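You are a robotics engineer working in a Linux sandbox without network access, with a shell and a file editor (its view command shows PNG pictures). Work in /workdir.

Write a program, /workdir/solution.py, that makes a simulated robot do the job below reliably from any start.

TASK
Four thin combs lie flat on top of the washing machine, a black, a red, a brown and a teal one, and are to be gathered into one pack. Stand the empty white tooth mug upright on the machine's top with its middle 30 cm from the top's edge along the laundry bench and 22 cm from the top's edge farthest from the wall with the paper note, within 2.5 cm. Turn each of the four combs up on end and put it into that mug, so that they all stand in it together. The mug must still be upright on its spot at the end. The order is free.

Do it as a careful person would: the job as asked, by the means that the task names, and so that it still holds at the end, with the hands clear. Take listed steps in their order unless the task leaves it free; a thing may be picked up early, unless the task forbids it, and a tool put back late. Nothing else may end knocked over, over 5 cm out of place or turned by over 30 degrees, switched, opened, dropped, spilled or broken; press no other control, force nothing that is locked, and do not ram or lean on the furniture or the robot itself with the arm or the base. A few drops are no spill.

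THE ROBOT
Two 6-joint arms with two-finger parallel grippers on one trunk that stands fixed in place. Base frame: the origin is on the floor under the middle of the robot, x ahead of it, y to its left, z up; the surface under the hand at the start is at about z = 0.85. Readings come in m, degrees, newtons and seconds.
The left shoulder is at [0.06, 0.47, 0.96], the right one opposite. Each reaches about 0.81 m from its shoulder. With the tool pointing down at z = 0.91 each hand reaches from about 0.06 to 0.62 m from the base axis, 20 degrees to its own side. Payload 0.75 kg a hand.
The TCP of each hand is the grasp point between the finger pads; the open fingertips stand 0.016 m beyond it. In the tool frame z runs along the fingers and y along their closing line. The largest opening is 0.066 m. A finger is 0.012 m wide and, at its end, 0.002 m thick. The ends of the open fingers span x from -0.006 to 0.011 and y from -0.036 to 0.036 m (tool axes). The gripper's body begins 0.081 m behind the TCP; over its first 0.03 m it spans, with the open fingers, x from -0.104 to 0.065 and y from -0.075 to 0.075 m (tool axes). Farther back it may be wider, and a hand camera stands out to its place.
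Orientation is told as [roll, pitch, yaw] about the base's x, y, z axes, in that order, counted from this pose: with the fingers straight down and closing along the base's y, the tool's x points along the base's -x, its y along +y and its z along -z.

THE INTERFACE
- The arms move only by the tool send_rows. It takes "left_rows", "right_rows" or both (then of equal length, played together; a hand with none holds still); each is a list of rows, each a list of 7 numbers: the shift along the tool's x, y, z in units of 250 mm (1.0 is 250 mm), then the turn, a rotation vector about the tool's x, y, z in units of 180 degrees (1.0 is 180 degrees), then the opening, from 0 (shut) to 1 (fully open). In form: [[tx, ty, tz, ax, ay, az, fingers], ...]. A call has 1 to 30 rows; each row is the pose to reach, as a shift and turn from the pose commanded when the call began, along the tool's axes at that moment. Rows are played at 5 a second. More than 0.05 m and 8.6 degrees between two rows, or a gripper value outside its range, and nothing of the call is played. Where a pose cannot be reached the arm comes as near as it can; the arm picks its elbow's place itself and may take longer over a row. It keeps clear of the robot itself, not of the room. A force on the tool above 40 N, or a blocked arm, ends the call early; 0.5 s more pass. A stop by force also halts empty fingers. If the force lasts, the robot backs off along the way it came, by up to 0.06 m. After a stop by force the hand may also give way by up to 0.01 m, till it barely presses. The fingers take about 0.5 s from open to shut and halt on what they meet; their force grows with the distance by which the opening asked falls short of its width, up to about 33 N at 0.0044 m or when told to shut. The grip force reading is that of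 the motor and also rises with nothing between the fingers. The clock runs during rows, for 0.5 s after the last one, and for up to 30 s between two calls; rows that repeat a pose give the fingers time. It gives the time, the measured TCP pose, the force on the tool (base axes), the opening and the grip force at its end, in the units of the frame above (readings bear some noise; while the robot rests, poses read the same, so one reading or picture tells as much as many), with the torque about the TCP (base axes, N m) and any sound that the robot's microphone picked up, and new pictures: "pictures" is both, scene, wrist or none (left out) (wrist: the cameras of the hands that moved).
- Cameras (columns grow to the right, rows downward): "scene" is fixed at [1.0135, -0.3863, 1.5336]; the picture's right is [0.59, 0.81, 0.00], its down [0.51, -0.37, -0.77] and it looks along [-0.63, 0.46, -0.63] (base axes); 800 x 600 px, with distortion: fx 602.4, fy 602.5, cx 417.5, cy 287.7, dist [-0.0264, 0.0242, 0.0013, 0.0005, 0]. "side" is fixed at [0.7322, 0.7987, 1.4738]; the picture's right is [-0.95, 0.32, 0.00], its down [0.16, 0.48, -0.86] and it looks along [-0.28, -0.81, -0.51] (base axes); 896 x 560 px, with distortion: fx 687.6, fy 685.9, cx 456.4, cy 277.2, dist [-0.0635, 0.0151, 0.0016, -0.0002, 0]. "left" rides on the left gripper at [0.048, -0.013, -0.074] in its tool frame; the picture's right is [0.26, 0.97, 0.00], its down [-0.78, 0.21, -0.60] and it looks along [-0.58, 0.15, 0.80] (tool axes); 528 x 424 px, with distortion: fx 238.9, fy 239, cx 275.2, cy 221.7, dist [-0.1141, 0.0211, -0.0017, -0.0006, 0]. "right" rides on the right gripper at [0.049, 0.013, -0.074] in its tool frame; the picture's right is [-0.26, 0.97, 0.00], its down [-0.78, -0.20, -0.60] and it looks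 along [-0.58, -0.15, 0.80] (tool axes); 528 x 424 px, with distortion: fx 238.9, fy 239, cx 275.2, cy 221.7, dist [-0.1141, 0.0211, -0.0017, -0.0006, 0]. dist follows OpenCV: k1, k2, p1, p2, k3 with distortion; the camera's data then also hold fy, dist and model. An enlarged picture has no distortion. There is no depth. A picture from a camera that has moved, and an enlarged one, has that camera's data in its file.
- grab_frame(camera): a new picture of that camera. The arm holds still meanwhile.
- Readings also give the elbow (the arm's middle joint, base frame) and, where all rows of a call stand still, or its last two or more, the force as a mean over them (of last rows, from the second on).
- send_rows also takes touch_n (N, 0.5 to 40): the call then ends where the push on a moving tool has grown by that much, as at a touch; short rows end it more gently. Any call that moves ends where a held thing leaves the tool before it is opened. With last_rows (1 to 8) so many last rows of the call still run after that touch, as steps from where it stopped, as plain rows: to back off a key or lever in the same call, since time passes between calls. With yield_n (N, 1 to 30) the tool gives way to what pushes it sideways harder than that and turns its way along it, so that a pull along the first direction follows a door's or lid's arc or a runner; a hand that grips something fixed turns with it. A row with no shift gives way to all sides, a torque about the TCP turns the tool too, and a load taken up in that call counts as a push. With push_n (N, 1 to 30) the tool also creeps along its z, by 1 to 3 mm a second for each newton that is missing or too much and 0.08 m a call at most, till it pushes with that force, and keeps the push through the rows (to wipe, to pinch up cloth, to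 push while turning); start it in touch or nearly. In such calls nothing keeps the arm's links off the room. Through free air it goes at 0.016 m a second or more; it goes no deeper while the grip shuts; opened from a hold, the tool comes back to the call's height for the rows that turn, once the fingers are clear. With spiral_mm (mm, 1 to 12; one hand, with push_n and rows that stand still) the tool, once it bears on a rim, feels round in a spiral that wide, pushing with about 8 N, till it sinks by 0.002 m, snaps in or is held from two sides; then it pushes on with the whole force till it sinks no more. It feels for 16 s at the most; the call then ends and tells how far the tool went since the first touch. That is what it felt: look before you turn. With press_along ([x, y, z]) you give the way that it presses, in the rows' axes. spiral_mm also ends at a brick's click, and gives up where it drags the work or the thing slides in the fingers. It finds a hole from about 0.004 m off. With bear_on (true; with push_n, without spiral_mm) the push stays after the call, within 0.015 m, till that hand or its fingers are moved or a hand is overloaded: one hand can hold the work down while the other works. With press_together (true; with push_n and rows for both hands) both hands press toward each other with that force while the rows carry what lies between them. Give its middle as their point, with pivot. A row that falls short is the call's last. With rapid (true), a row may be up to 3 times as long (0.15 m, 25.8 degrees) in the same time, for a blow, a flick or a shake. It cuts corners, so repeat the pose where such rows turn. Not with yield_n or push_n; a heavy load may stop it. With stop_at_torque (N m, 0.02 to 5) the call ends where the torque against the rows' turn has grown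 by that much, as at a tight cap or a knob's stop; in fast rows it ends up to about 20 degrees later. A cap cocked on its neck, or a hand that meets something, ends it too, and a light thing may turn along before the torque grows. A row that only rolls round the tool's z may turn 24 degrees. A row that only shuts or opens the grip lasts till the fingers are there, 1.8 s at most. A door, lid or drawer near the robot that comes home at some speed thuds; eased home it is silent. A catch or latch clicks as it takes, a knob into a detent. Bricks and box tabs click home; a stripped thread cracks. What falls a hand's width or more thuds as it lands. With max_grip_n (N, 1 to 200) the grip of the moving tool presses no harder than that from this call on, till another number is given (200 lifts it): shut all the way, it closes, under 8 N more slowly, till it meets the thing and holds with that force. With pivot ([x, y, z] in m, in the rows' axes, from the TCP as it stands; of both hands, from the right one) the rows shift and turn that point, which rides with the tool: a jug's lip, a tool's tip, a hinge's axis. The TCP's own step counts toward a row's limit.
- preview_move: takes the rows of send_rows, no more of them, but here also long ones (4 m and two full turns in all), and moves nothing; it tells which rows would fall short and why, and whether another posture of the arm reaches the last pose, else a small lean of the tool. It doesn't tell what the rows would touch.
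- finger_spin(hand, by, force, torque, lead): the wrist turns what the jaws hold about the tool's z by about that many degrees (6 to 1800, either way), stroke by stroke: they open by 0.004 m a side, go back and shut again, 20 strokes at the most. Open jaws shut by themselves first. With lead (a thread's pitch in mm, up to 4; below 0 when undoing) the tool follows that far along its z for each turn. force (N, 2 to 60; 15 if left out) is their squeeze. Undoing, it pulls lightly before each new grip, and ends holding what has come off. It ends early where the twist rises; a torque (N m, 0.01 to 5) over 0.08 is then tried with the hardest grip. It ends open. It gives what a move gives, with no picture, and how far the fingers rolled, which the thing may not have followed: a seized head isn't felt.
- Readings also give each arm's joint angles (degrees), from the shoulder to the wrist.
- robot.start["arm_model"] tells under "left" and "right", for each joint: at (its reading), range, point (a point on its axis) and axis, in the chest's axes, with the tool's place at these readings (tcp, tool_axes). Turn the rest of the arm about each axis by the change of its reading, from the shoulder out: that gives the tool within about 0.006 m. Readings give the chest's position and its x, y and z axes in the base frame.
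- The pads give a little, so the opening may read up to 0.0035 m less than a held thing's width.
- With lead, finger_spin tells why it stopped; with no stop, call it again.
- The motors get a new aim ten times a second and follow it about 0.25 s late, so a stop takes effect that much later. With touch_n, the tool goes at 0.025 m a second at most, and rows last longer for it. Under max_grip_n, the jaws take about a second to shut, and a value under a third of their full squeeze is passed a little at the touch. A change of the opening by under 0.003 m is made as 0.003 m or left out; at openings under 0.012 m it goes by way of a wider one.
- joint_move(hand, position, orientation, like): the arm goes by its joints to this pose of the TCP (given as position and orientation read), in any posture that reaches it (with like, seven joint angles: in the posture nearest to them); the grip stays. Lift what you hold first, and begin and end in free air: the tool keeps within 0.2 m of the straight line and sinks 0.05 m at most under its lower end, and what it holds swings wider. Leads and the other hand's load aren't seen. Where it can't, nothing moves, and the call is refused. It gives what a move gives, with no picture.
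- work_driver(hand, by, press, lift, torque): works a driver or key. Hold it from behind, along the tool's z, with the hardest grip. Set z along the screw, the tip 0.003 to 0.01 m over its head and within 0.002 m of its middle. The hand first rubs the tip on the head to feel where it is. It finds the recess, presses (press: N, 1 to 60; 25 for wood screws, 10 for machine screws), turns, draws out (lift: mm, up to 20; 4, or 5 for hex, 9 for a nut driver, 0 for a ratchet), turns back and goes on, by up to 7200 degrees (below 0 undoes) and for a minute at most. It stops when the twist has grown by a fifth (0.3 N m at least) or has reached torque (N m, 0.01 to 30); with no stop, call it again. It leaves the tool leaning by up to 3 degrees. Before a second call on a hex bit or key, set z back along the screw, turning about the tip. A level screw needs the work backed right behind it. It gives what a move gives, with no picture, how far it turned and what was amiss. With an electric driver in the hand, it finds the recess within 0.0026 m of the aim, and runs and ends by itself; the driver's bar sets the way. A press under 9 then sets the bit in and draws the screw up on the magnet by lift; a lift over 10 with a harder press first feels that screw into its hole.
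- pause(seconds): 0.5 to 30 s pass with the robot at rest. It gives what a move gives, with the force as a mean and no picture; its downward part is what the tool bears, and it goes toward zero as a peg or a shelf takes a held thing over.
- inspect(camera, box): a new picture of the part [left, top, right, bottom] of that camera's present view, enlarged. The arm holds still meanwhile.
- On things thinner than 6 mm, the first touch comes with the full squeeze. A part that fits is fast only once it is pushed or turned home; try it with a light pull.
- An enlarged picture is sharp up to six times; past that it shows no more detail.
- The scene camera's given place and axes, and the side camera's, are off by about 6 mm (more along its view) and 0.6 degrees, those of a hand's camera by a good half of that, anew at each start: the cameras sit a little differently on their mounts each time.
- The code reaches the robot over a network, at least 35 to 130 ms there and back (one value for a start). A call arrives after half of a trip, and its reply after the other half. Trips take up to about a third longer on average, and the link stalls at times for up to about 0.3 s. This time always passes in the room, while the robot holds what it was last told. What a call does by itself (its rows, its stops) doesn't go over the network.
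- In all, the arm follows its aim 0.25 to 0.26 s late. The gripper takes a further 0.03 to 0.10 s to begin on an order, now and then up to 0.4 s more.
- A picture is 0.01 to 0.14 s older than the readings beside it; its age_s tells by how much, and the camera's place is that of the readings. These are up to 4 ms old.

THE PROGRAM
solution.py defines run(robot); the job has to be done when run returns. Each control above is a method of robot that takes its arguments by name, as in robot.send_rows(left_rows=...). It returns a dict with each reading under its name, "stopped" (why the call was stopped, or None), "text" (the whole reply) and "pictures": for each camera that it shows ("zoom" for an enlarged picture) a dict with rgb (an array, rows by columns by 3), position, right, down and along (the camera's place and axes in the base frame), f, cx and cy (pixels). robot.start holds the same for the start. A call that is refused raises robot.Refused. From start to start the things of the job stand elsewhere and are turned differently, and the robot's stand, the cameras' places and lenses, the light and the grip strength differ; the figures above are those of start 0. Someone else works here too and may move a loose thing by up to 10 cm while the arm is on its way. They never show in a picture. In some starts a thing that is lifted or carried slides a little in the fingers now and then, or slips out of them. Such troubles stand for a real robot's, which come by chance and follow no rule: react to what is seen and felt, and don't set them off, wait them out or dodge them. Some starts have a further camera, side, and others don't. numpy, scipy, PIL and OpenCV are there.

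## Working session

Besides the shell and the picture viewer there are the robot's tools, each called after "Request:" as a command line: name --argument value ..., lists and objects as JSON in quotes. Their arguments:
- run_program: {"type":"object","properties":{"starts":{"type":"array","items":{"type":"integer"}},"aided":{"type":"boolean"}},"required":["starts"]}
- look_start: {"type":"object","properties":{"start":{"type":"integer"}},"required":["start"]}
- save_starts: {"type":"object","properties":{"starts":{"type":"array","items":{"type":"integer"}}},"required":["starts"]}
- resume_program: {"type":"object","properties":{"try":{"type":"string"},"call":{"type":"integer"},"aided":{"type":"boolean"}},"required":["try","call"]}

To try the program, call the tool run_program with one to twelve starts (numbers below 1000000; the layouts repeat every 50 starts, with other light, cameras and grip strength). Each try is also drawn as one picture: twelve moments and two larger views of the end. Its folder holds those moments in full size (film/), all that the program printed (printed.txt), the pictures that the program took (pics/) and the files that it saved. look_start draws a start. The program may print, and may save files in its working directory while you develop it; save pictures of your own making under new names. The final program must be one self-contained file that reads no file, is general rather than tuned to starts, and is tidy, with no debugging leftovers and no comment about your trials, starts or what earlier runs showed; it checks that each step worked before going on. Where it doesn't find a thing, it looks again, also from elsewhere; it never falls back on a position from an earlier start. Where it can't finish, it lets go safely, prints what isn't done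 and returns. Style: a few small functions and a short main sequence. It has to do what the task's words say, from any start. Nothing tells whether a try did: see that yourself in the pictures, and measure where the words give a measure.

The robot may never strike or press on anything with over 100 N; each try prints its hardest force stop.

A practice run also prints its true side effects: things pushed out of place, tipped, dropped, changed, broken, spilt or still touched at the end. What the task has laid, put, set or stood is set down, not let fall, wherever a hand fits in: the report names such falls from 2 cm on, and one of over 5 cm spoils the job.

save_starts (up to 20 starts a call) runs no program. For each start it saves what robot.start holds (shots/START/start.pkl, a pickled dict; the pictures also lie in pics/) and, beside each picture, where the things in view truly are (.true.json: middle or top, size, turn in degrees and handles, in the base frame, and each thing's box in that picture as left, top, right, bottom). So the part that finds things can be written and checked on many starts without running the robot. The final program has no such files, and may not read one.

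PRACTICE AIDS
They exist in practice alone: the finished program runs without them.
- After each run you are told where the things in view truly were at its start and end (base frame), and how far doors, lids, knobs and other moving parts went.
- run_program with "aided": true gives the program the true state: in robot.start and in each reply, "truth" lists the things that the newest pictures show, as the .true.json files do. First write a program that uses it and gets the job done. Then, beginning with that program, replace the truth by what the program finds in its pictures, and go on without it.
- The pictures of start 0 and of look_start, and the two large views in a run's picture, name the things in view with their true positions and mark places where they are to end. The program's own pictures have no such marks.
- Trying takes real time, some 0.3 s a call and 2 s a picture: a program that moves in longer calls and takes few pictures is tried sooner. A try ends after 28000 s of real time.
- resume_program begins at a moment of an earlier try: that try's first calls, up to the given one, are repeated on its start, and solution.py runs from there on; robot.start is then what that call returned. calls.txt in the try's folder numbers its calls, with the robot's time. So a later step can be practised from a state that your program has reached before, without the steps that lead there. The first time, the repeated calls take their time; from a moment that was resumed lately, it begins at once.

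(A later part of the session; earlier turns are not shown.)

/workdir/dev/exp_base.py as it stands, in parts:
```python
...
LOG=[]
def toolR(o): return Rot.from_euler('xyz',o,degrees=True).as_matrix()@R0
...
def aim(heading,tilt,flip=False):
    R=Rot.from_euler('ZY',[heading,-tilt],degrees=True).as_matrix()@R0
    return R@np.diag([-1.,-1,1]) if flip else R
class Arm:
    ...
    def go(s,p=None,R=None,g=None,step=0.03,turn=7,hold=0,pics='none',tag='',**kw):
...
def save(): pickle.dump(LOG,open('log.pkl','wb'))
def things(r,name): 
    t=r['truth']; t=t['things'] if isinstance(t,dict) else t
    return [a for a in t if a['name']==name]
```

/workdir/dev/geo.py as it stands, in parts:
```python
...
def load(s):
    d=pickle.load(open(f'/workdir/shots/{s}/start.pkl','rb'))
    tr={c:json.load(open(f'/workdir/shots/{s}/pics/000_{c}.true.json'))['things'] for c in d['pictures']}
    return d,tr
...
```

View /workdir/view/m.png

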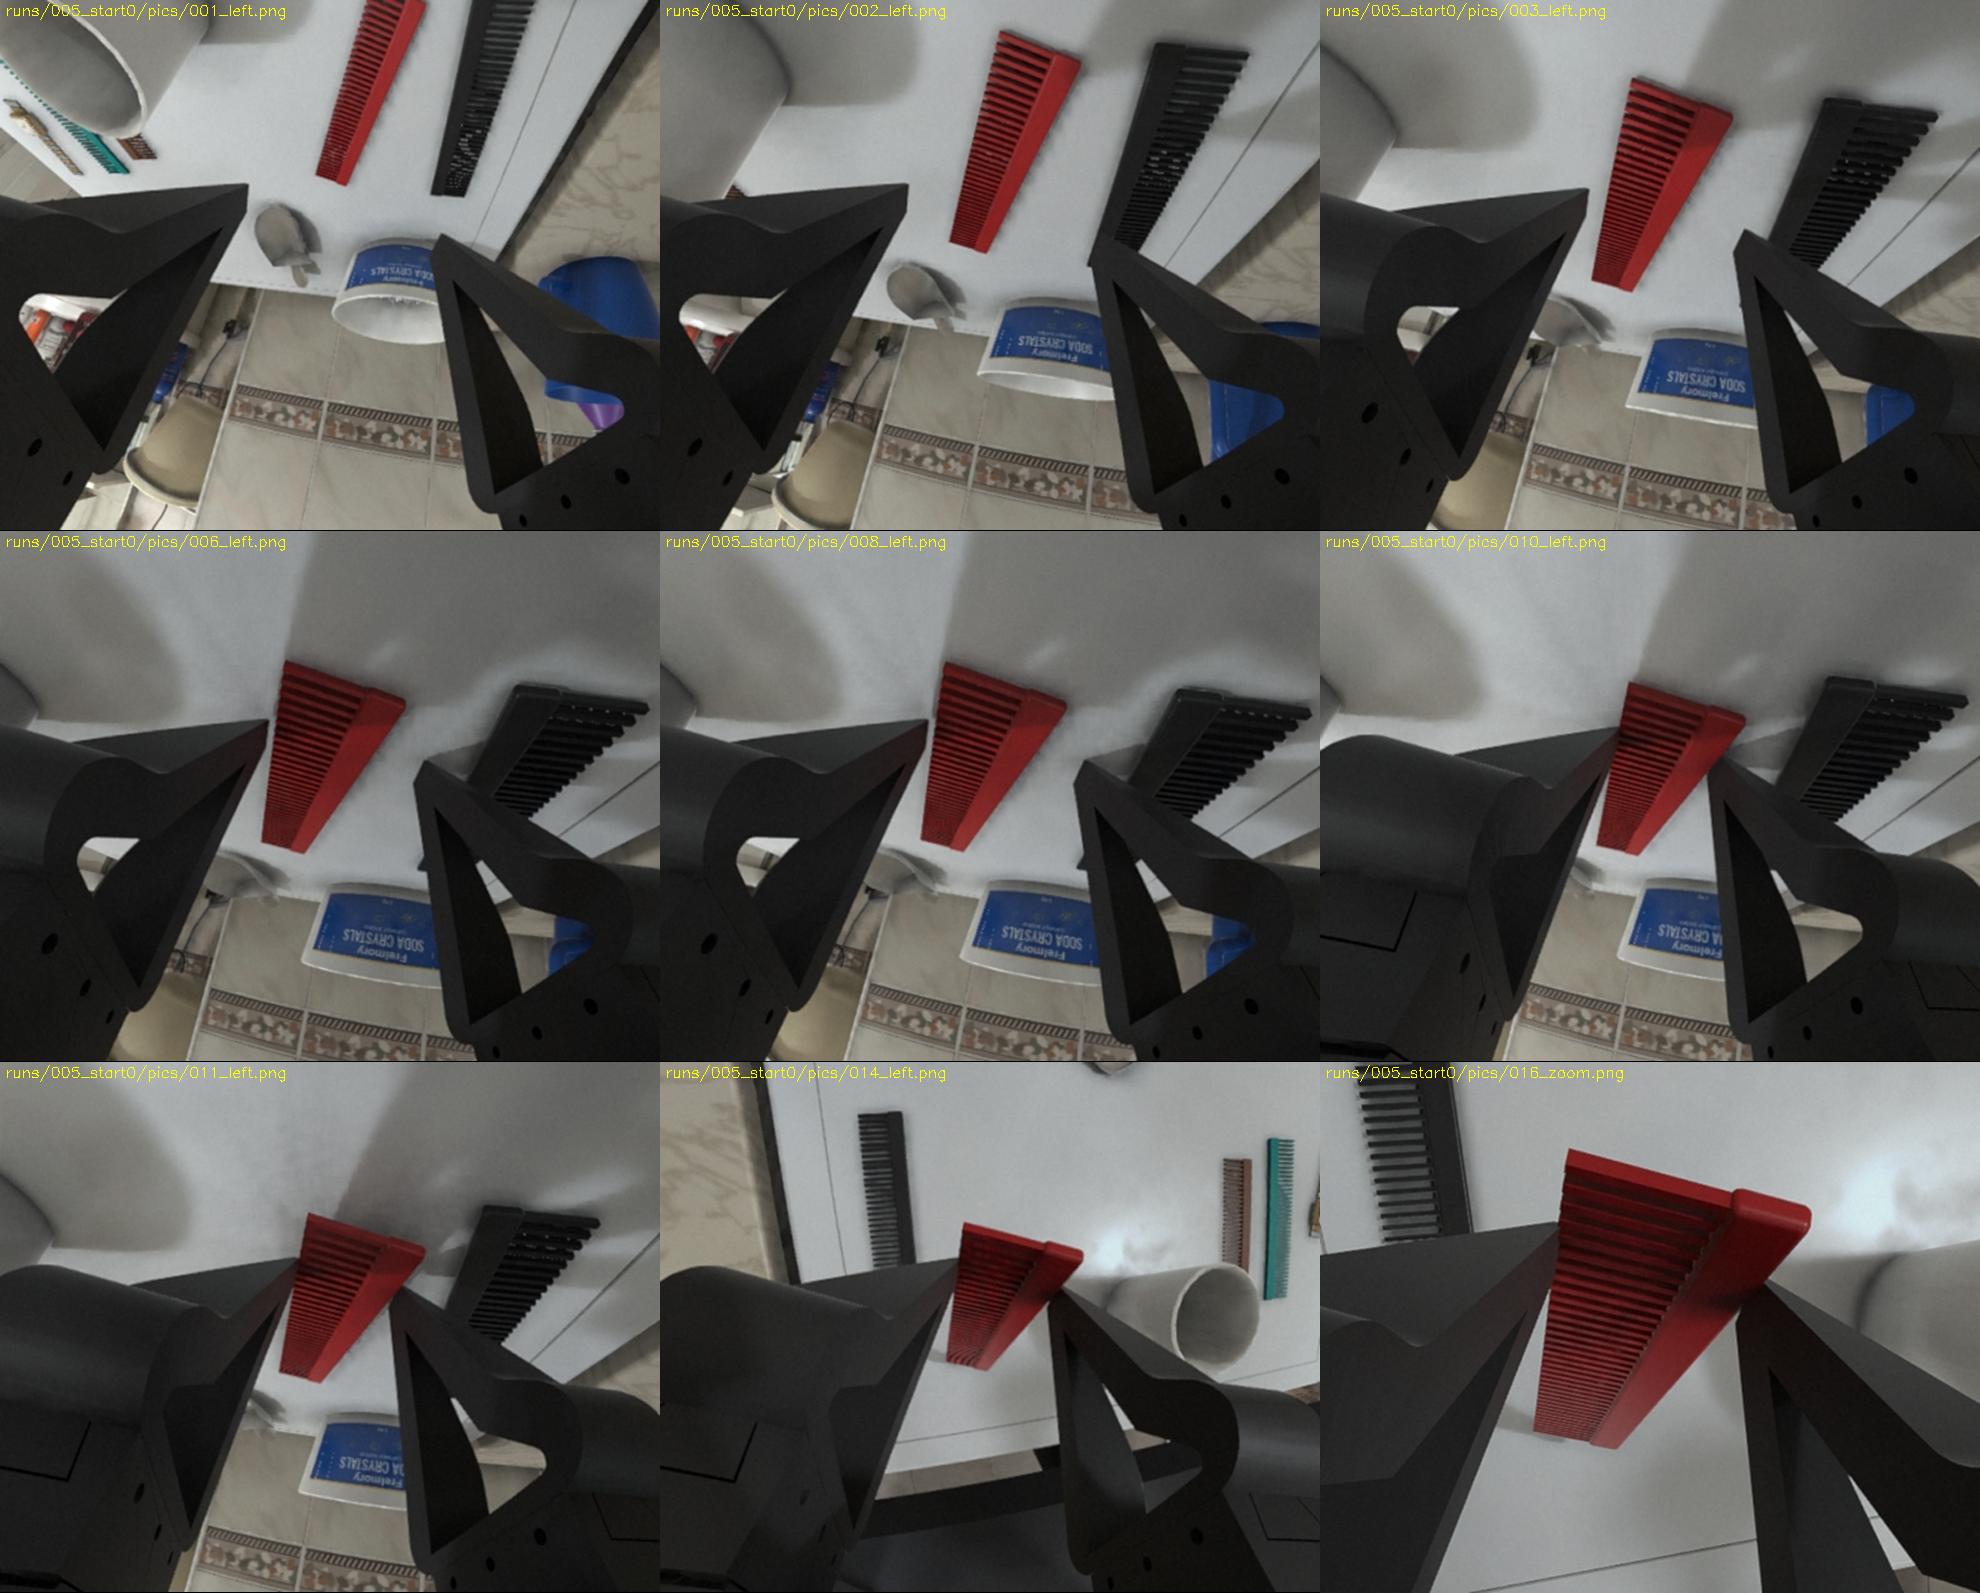

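View /workdir/view/m2.png

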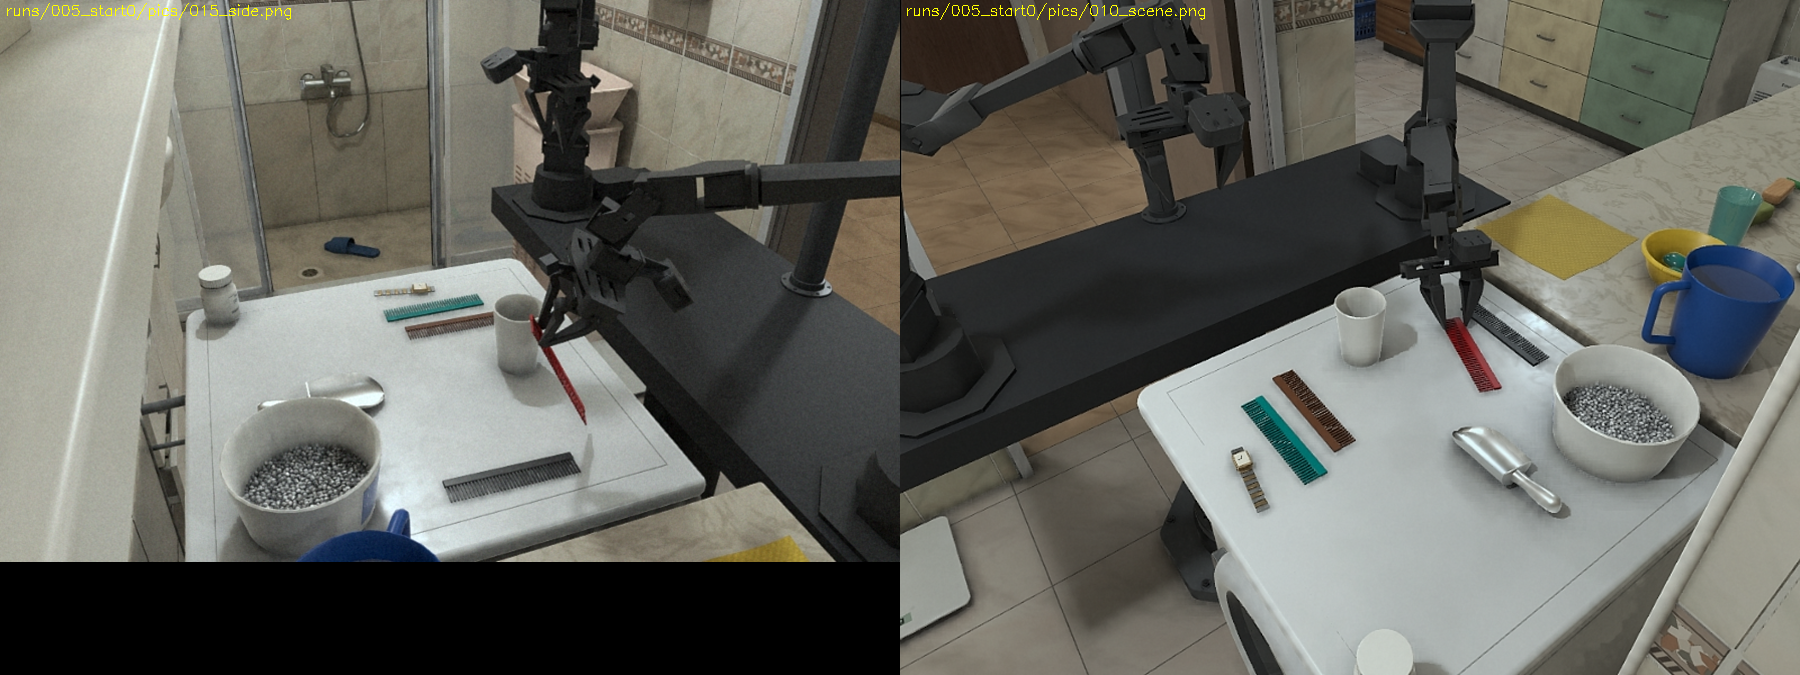

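```bash
cd /workdir/dev; cat > kin.py <<'E'
import numpy as np
from scipy.spatial.transform import Rotation as Rot
class Kin:
    def __init__(s,start,h):
        m=start['arm_model'][h]; s.at=np.array(m['at']); s.rng=np.array(m['range'])
        C=np.array(start['chest axes']).T; o=np.array(start['chest position'])
        s.pt=np.array(m['point'])@C.T+o; s.ax=np.array(m['axis'])@C.T
        s.tcp=C@np.array(m['tcp'])+o; s.R=C@np.array(m['tool_axes']).T
        s.R=Rot.from_matrix(s.R).as_matrix()
        s.J=[0,1,3,4,5,6]
    def fk(s,q,jac=False):
        R=np.eye(3);t=np.zeros(3);A=[];P=[]
        for j in s.J:
            A.append(R@s.ax[j]);P.append(R@s.pt[j]+t)
            Q=Rot.from_rotvec(s.ax[j]/np.linalg.norm(s.ax[j])*np.radians(q[j]-s.at[j])).as_matrix()
            t=t+R@(s.pt[j]-Q@s.pt[j]);R=R@Q
        p=R@s.tcp+t
        if jac: return p,R@s.R,np.array([np.r_[np.cross(a,p-b),a] for a,b in zip(A,P)]).T
        return p,R@s.R
    def ik(s,p,R,q0):
        q=np.array(q0,float)
        for i in range(60):
            a,B,J=s.fk(q,True); e=np.r_[p-a,Rot.from_matrix(R@B.T).as_rotvec()]
            if np.linalg.norm(e)<1e-6: break
            d=np.linalg.solve(J.T@J+1e-5*np.eye(6),J.T@e); d*=min(1,0.3/np.abs(d).max())
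            q[s.J]+=np.degrees(d)
        return q,np.linalg.norm(e)
E
python3 - <<'E'
import pickle,numpy as np
from kin import *; from geo import *
d,_=load(0); L=pickle.load(open('../runs/005_start0/log.pkl','rb'))
K=Kin(d,'left')
for tag,h,cp,cR,r in L:
    q=np.array(r['left_joint angles']); p,R=K.fk(q)
    qc,e=K.ik(cp,cR,q)
    print(tag,np.round((p-r['left_position'])*1000,1),np.round(Rot.from_matrix(R@toolR(r['left_orientation']).T).as_rotvec(degrees=True),1),'q-qc',np.round(q-qc,2))
print([t for t in L[-1][4]['truth'] if t['name']=='comb'])
print(L[-1][4].keys())
E
```

```text
high [-0.2  0.1 -0. ] [-0.1 -0.  -0. ] q-qc [ 0.25 -0.66  0.   -0.69  0.64  1.03  0.03]
hover [0.2 0.1 0.3] [-0.1 -0.   0. ] q-qc [ 0.05 -0.64  0.   -0.58  0.96  0.54 -0.89]
low [-0.1 -0.4 -0.1] [-0.  -0.  -0.1] q-qc [ 0.15 -0.49  0.   -0.54  0.35  0.44  0.11]
dz0.01 [-0.2  0.  -0.4] [ 0.  -0.  -0.1] q-qc [ 0.05 -0.4   0.   -0.49  0.75  0.22 -0.8 ]
dz0.005 [-0.2  0.4 -0.2] [0. 0. 0.] q-qc [-0.05 -0.44  0.   -0.48  0.89  0.27 -0.91]
dz0 [0.2 0.3 0.4] [-0.  -0.   0.1] q-qc [-0.05 -0.48  0.   -0.45  0.8   0.2  -0.79]
dz-0.005 [-0.2  0.6 -0.2] [0. 0. 0.] q-qc [-0.05 -1.04  0.   -0.4   0.88  0.53 -0.74]
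dz-0.01 [-0.1  0.2  0.3] [-0.  0. -0.] q-qc [ 0.05 -1.8   0.   -0.34  0.84  0.75 -0.57]
shut [-0.3 -0.2  0.3] [-0.   0.   0.1] q-qc [-0.45 -1.7   0.   -0.34  0.14  0.55 -0.57]
lift [-0.5  0.  -0.4] [ 0. -0.  0.] q-qc [-0.05  1.39  0.    0.6   0.02 -0.23  0.32]
lift2 [-0.2 -0.   0.5] [ 0.1 -0.   0. ] q-qc [ 0.05  1.05  0.    1.08 -0.18 -0.51  0.62]
roll [-0.1  0.2 -0.1] [0. 0. 0.] q-qc [-0.06  0.87  0.    0.34  0.21  0.23  0.44]
roll2 [-0.1 -0.4  0.3] [-0. -0. -0.] q-qc [-0.04  0.78  0.    0.21  0.46  0.2  -0.11]
[{'name': 'comb', 'centre': [0.465, -0.12, 0.852], 'size': [0.166, 0.034, 0.004], 'yaw': 0.0, 'tilt': 0, 'foot_top_z': [0.85, 0.854]}, {'name': 'comb', 'centre': [0.444, -0.06, 0.852], 'size': [0.166, 0.034, 0.004], 'yaw': 179.0, 'tilt': 0, 'foot_top_z': [0.85, 0.854]}, {'name': 'comb', 'centre': [0.404, 0.213, 0.951], 'size': [0.166, 0.034, 0.004], 'yaw': 164.0, 'tilt': 63, 'foot_top_z': [0.876, 1.026]}, {'name': 'comb', 'centre': [0.484, 0.268, 0.852], 'size': [0.166, 0.034, 0.004], 'yaw': 178.0, 'tilt': 0, 'foot_top_z': [0.85, 0.854]}]
dict_keys(['stopped', 'text', 'time_s', 'left_position', 'left_orientation', 'left_ft_force', 'left_ft_torque', 'left_gripper_width', 'left_finger_force', 'left_joint angles', 'left_elbow', 'right_position', 'right_orientation', 'right_ft_force', 'right_ft_torque', 'right_gripper_width', 'right_finger_force', 'right_joint angles', 'right_elbow', "left joints allow a turn about the tool's z of", 'chest position', 'chest axes', 'truth', 'pictures'])
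```

```bash
cd /workdir; cat >> dev/exp_base.py <<'E'
def Z(d): return Rot.from_euler('z',d,degrees=True).as_matrix()
def dirn(h): return np.array([np.cos(np.radians(h)),np.sin(np.radians(h)),0])
UP=np.array([0,0,1.])
def reach(A,p,R,n=2,tag='',tol=0.0015,**kw):
    p=np.array(p,float); off=A.cp-A.p; dz=p[2]-A.p[2]
    off[2]=-0.006 if dz<-0.003 else 0.012 if dz>0.003 else off[2]
    A.go(p+off*[0,0,1],R,tag=tag,**kw)
    for i in range(n):
        e=p-A.p
        if np.linalg.norm(e)<tol: break
        A.go(A.cp+e,tag=tag+' fix')
def pic(A,cam=None):
    r=A.r.grab_frame(camera=cam or A.h); LOG.append(('pic',A.h,A.cp,A.cR,r)); return r
E
cat > dev/e2.py <<'E'
def near(r,name,p): return min(things(r,name),key=lambda t:np.linalg.norm(np.array(t['centre'])-p))
def run(robot):
    cs=sorted(things(robot.start,'comb'),key=lambda t:t['centre'][1]); m=things(robot.start,'tooth mug')[0]
    goal=np.array(things(robot.start,'washing machine top')[0]['top'])+[-0.12,-0.11,0]
    L=Arm(robot,'left');Rr=Arm(robot,'right')
    Rr.go([0.27,-0.33,1.13],tag='park')
    A=L; h=-30; R=aim(h,42); M=np.array(m['centre']);M[2]=0.948
    side=dirn(h+90)*0.030
    G=M+side-UP*0.006-dirn(h)*0.004
    reach(A,G+UP*0.06-dirn(h)*0.03,R,g=0.6,tag='mug hover'); pic(A)
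    reach(A,G,R,tag='mug down',step=0.015); pic(A); pic(A,'side')
    A.go(g=0,hold=4,tag='shut',pics='both'); print(things(A.last,'tooth mug'))
    z=A.p[2]
    reach(A,A.p+UP*0.025,R,tag='lift',step=0.01,n=0); print(things(pic(A,'scene'),'tooth mug'))
    T=goal+side-dirn(h)*0.004;T[2]=z
    reach(A,T+UP*0.025,R,tag='carry',step=0.02)
    reach(A,T-UP*0.001,R,tag='set',step=0.008,n=1); print(things(pic(A,'scene'),'tooth mug'))
    A.go(g=0.6,hold=2,tag='open')
    A.go(A.cp+UP*0.09-dirn(h)*0.04,tag='away'); m=things(pic(A,'scene'),'tooth mug')[0]; print(m)
    for k,(A,c) in enumerate([(L,cs[2]),(L,cs[3]),(Rr,cs[1]),(Rr,cs[0])]):
        s=1 if A is L else -1
        if k==2: L.go([0.27,0.33,1.13],aim(0,0),tag='park')
        yaw=(c['yaw']+90)%180-90; u=dirn(yaw)
        R=aim(yaw,30); P=np.array(c['centre'])-0.055*u; P[2]=0.85
        T=P-R[:,2]*0.016+[0,0,0.005]
        A.go(T+UP*0.2,R,tag='high',g=0.8)
        reach(A,T+UP*0.04,R,tag='hover'); pic(A)
        A.go(A.cp-UP*0.046,step=0.012,tag='down',hold=1)
        A.go(g=0,hold=3,tag='shut',pics='wrist')
        A.go(A.cp+UP*0.05,step=0.015,tag='lift')
        A.go(np.array([A.cp[0],A.cp[1],1.10]),aim(0,30),tag='up')
        A.go(R=aim(0,30)@Z(-90*s),tag='roll',turn=8.5)
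        A.go(R=aim(0,30,True),tag='roll',turn=8.5)
        M=np.array(m['centre'])
        R=aim(0,58,True)
        reach(A,[M[0]-0.09,M[1],1.11],R,tag='view'); pic(A)
        reach(A,[M[0]-0.02,M[1],1.11],R,tag='over'); r=pic(A); t=near(r,'comb',A.p-UP*0.06); print(t)
        tip=np.array(t['centre'])-UP*0.083-dirn(0)*0.083*np.cos(np.radians(t['tilt']))*np.sign(A.p[0]+0.012-t['centre'][0])
        print('tip',tip)
        want=np.array([M[0]+0.008-0.006*k,M[1],0.96]); reach(A,A.p+want-tip,R,tag='aimed'); r=pic(A); print(near(r,'comb',A.p-UP*0.06))
        reach(A,A.p-UP*0.05,R,tag='half',step=0.012,n=0); r=pic(A); print(near(r,'comb',A.p-UP*0.06))
        reach(A,A.p-UP*0.045,R,tag='in',step=0.012,n=0); r=pic(A); print(near(r,'comb',A.p-UP*0.06),things(r,'tooth mug'))
        A.go(g=0.7,hold=2,tag='open',pics='wrist')
        A.go(A.cp-dirn(0)*0.06+UP*0.04,tag='back',step=0.015,pics='both'); print(things(A.last,'comb')); m=things(A.last,'tooth mug')[0]; print(m)
        A.go(np.array([0.36,s*0.16,1.12]),aim(0,30,True),tag='out')
        A.go(R=aim(0,30)@Z(-90*s),tag='roll',turn=8.5)
        A.go(R=aim(0,30),tag='roll',turn=8.5)
    pic(A,'side')
    robot.inspect(camera='scene',box=[370,220,530,380])
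    save()
E
cat dev/exp_base.py dev/e2.py > solution.py
```

```text
(no output)
```

Request:
run_program --starts '[0]' --aided true

```text
start 0: the program crashed; ended at 196 s after 122 calls; force stops 4, the hardest at 58 N; side effects: comb on the floor; comb was dropped, not set down; picture: runs/006_start0/film.png
truly, at the start (base frame, m): tooth mug middle [0.392, 0.061, 0.899], turned 72.0 degrees; washing machine top top [0.6, 0.16, 0.85], turned -90.0 degrees; comb middle [0.465, -0.12, 0.852], turned 0.0 degrees; comb middle [0.444, -0.06, 0.852], turned 179.0 degrees; comb middle [0.478, 0.181, 0.852], turned -23.0 degrees; comb middle [0.484, 0.268, 0.852], turned 178.0 degrees; wristwatch middle [0.498, -0.187, 0.855], turned 170.0 degrees
truly, at the end (base frame, m): 
truly, parts that move: washing liquid dispenser pump slides from 0 (shut) to 13 (open) mm: -0 at the start, -0 to -0 on the way, -0 at the end; dosing scale tare button slides from 0 (shut) to 2 (open) mm: -0 at the start, -0 to -0 on the way, -0 at the end; right detergent cupboard door turns from 0 (shut) to 105 (open) degrees: 0 at the start, 0 to 0 on the way, 0 at the end
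t': 46, 'foot_top_z': [0.919, 1.035]}
half/2/2 right t 187.8 p [ 0.4926 -0.234   1.111 ] err mm [ -84.5 -651.6   10.8] deg [-45.   27.5  49.9] F [-4.6, -2.6, -8.8] T [0.11, -0.25, 0.01] w 0.0328 33.0 q [34.4, 11.7, 0.0, 69.1, -14.8, 76.8, 148.3] None
half/2 right t 191.2 p [ 0.5811 -0.3499  1.1928] err mm [  66.3 -593.9  135. ] deg [-44.4  26.7  49.7] F [-8.5, -1.9, -4.5] T [0.05, -0.25, -0.04] w 0.0328 33.0 q [15.1, 34.5, 0.0, 14.4, -6.0, 104.3, 126.0] None
half/2 right t 192.0 p [ 0.584  -0.3519  1.1926] err mm [ 131.4 -422.4  177.1] deg [-44.4  26.4  49.6] F [1.4, 1.6, -0.4] T [-0.11, 0.26, -0.1] w 0.0328 33.7 q [14.8, 36.1, 0.0, 11.6, -5.8, 105.3, 125.7] None
half right t 192.8 p [ 0.5851 -0.3526  1.1875] err mm [ 194.7 -249.5  214.4] deg [-44.3  27.1  49.9] F [2.0, 1.9, -0.4] T [-0.12, 0.31, -0.09] w 0.0328 32.7 q [14.7, 36.5, 0.0, 11.6, -5.7, 105.5, 125.6] None
{'name': 'comb', 'centre': [0.587, -0.395, 1.133], 'size': [0.166, 0.034, 0.004], 'yaw': 83.0, 'tilt': 47, 'foot_top_z': [1.072, 1.193]}
in right t 193.8 p [ 0.5851 -0.3527  1.1874] err mm [ 0.  -0.1 50.9] deg [-44.3  27.1  49.9] F [1.2, 1.1, -0.1] T [-0.11, 0.28, -0.12] w 0.0328 33.9 q [14.7, 36.5, 0.0, 11.7, -5.7, 105.5, 125.6] None
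{'name': 'comb', 'centre': [0.587, -0.395, 1.133], 'size': [0.166, 0.034, 0.004], 'yaw': 83.0, 'tilt': 47, 'foot_top_z': [1.072, 1.193]} [{'name': 'tooth mug', 'centre': [0.478, 0.057, 0.899], 'size': [0.074, 0.07, 0.098], 'yaw': 82.0, 'tilt': 0, 'foot_top_z': [0.85, 0.948]}]
open right t 195.3 p [ 0.5851 -0.3528  1.1876] err mm [ 0.  -0.2 51.1] deg [-44.3  27.1  49.9] F [-0.5, 1.4, -1.7] T [0.06, 0.05, 0.01] w 0.0466 0.1 q [14.6, 36.0, 0.0, 12.6, -5.7, 105.0, 125.6] None
back right t 196.1 p [ 0.5823 -0.3538  1.1901] err mm [57.2 -1.2 13.6] deg [-44.2  27.3  49.8] F [-0.5, 0.2, -2.5] T [0.13, -0.27, 0.06] w 0.0466 0.1 q [14.6, 35.4, 0.0, 13.2, -5.8, 105.2, 125.7] None
[]
Traceback (most recent call last):
  File "solution.py", line 90, in run
    A.go(A.cp-dirn(0)*0.06+UP*0.04,tag='back',step=0.015,pics='both'); print(things(A.last,'comb')); m=things(A.last,'tooth mug')[0]; print(m)
                                                                                                       ~~~~~~~~~~~~~~~~~~~~~~~~~~^^^
IndexError: list index out of range
```

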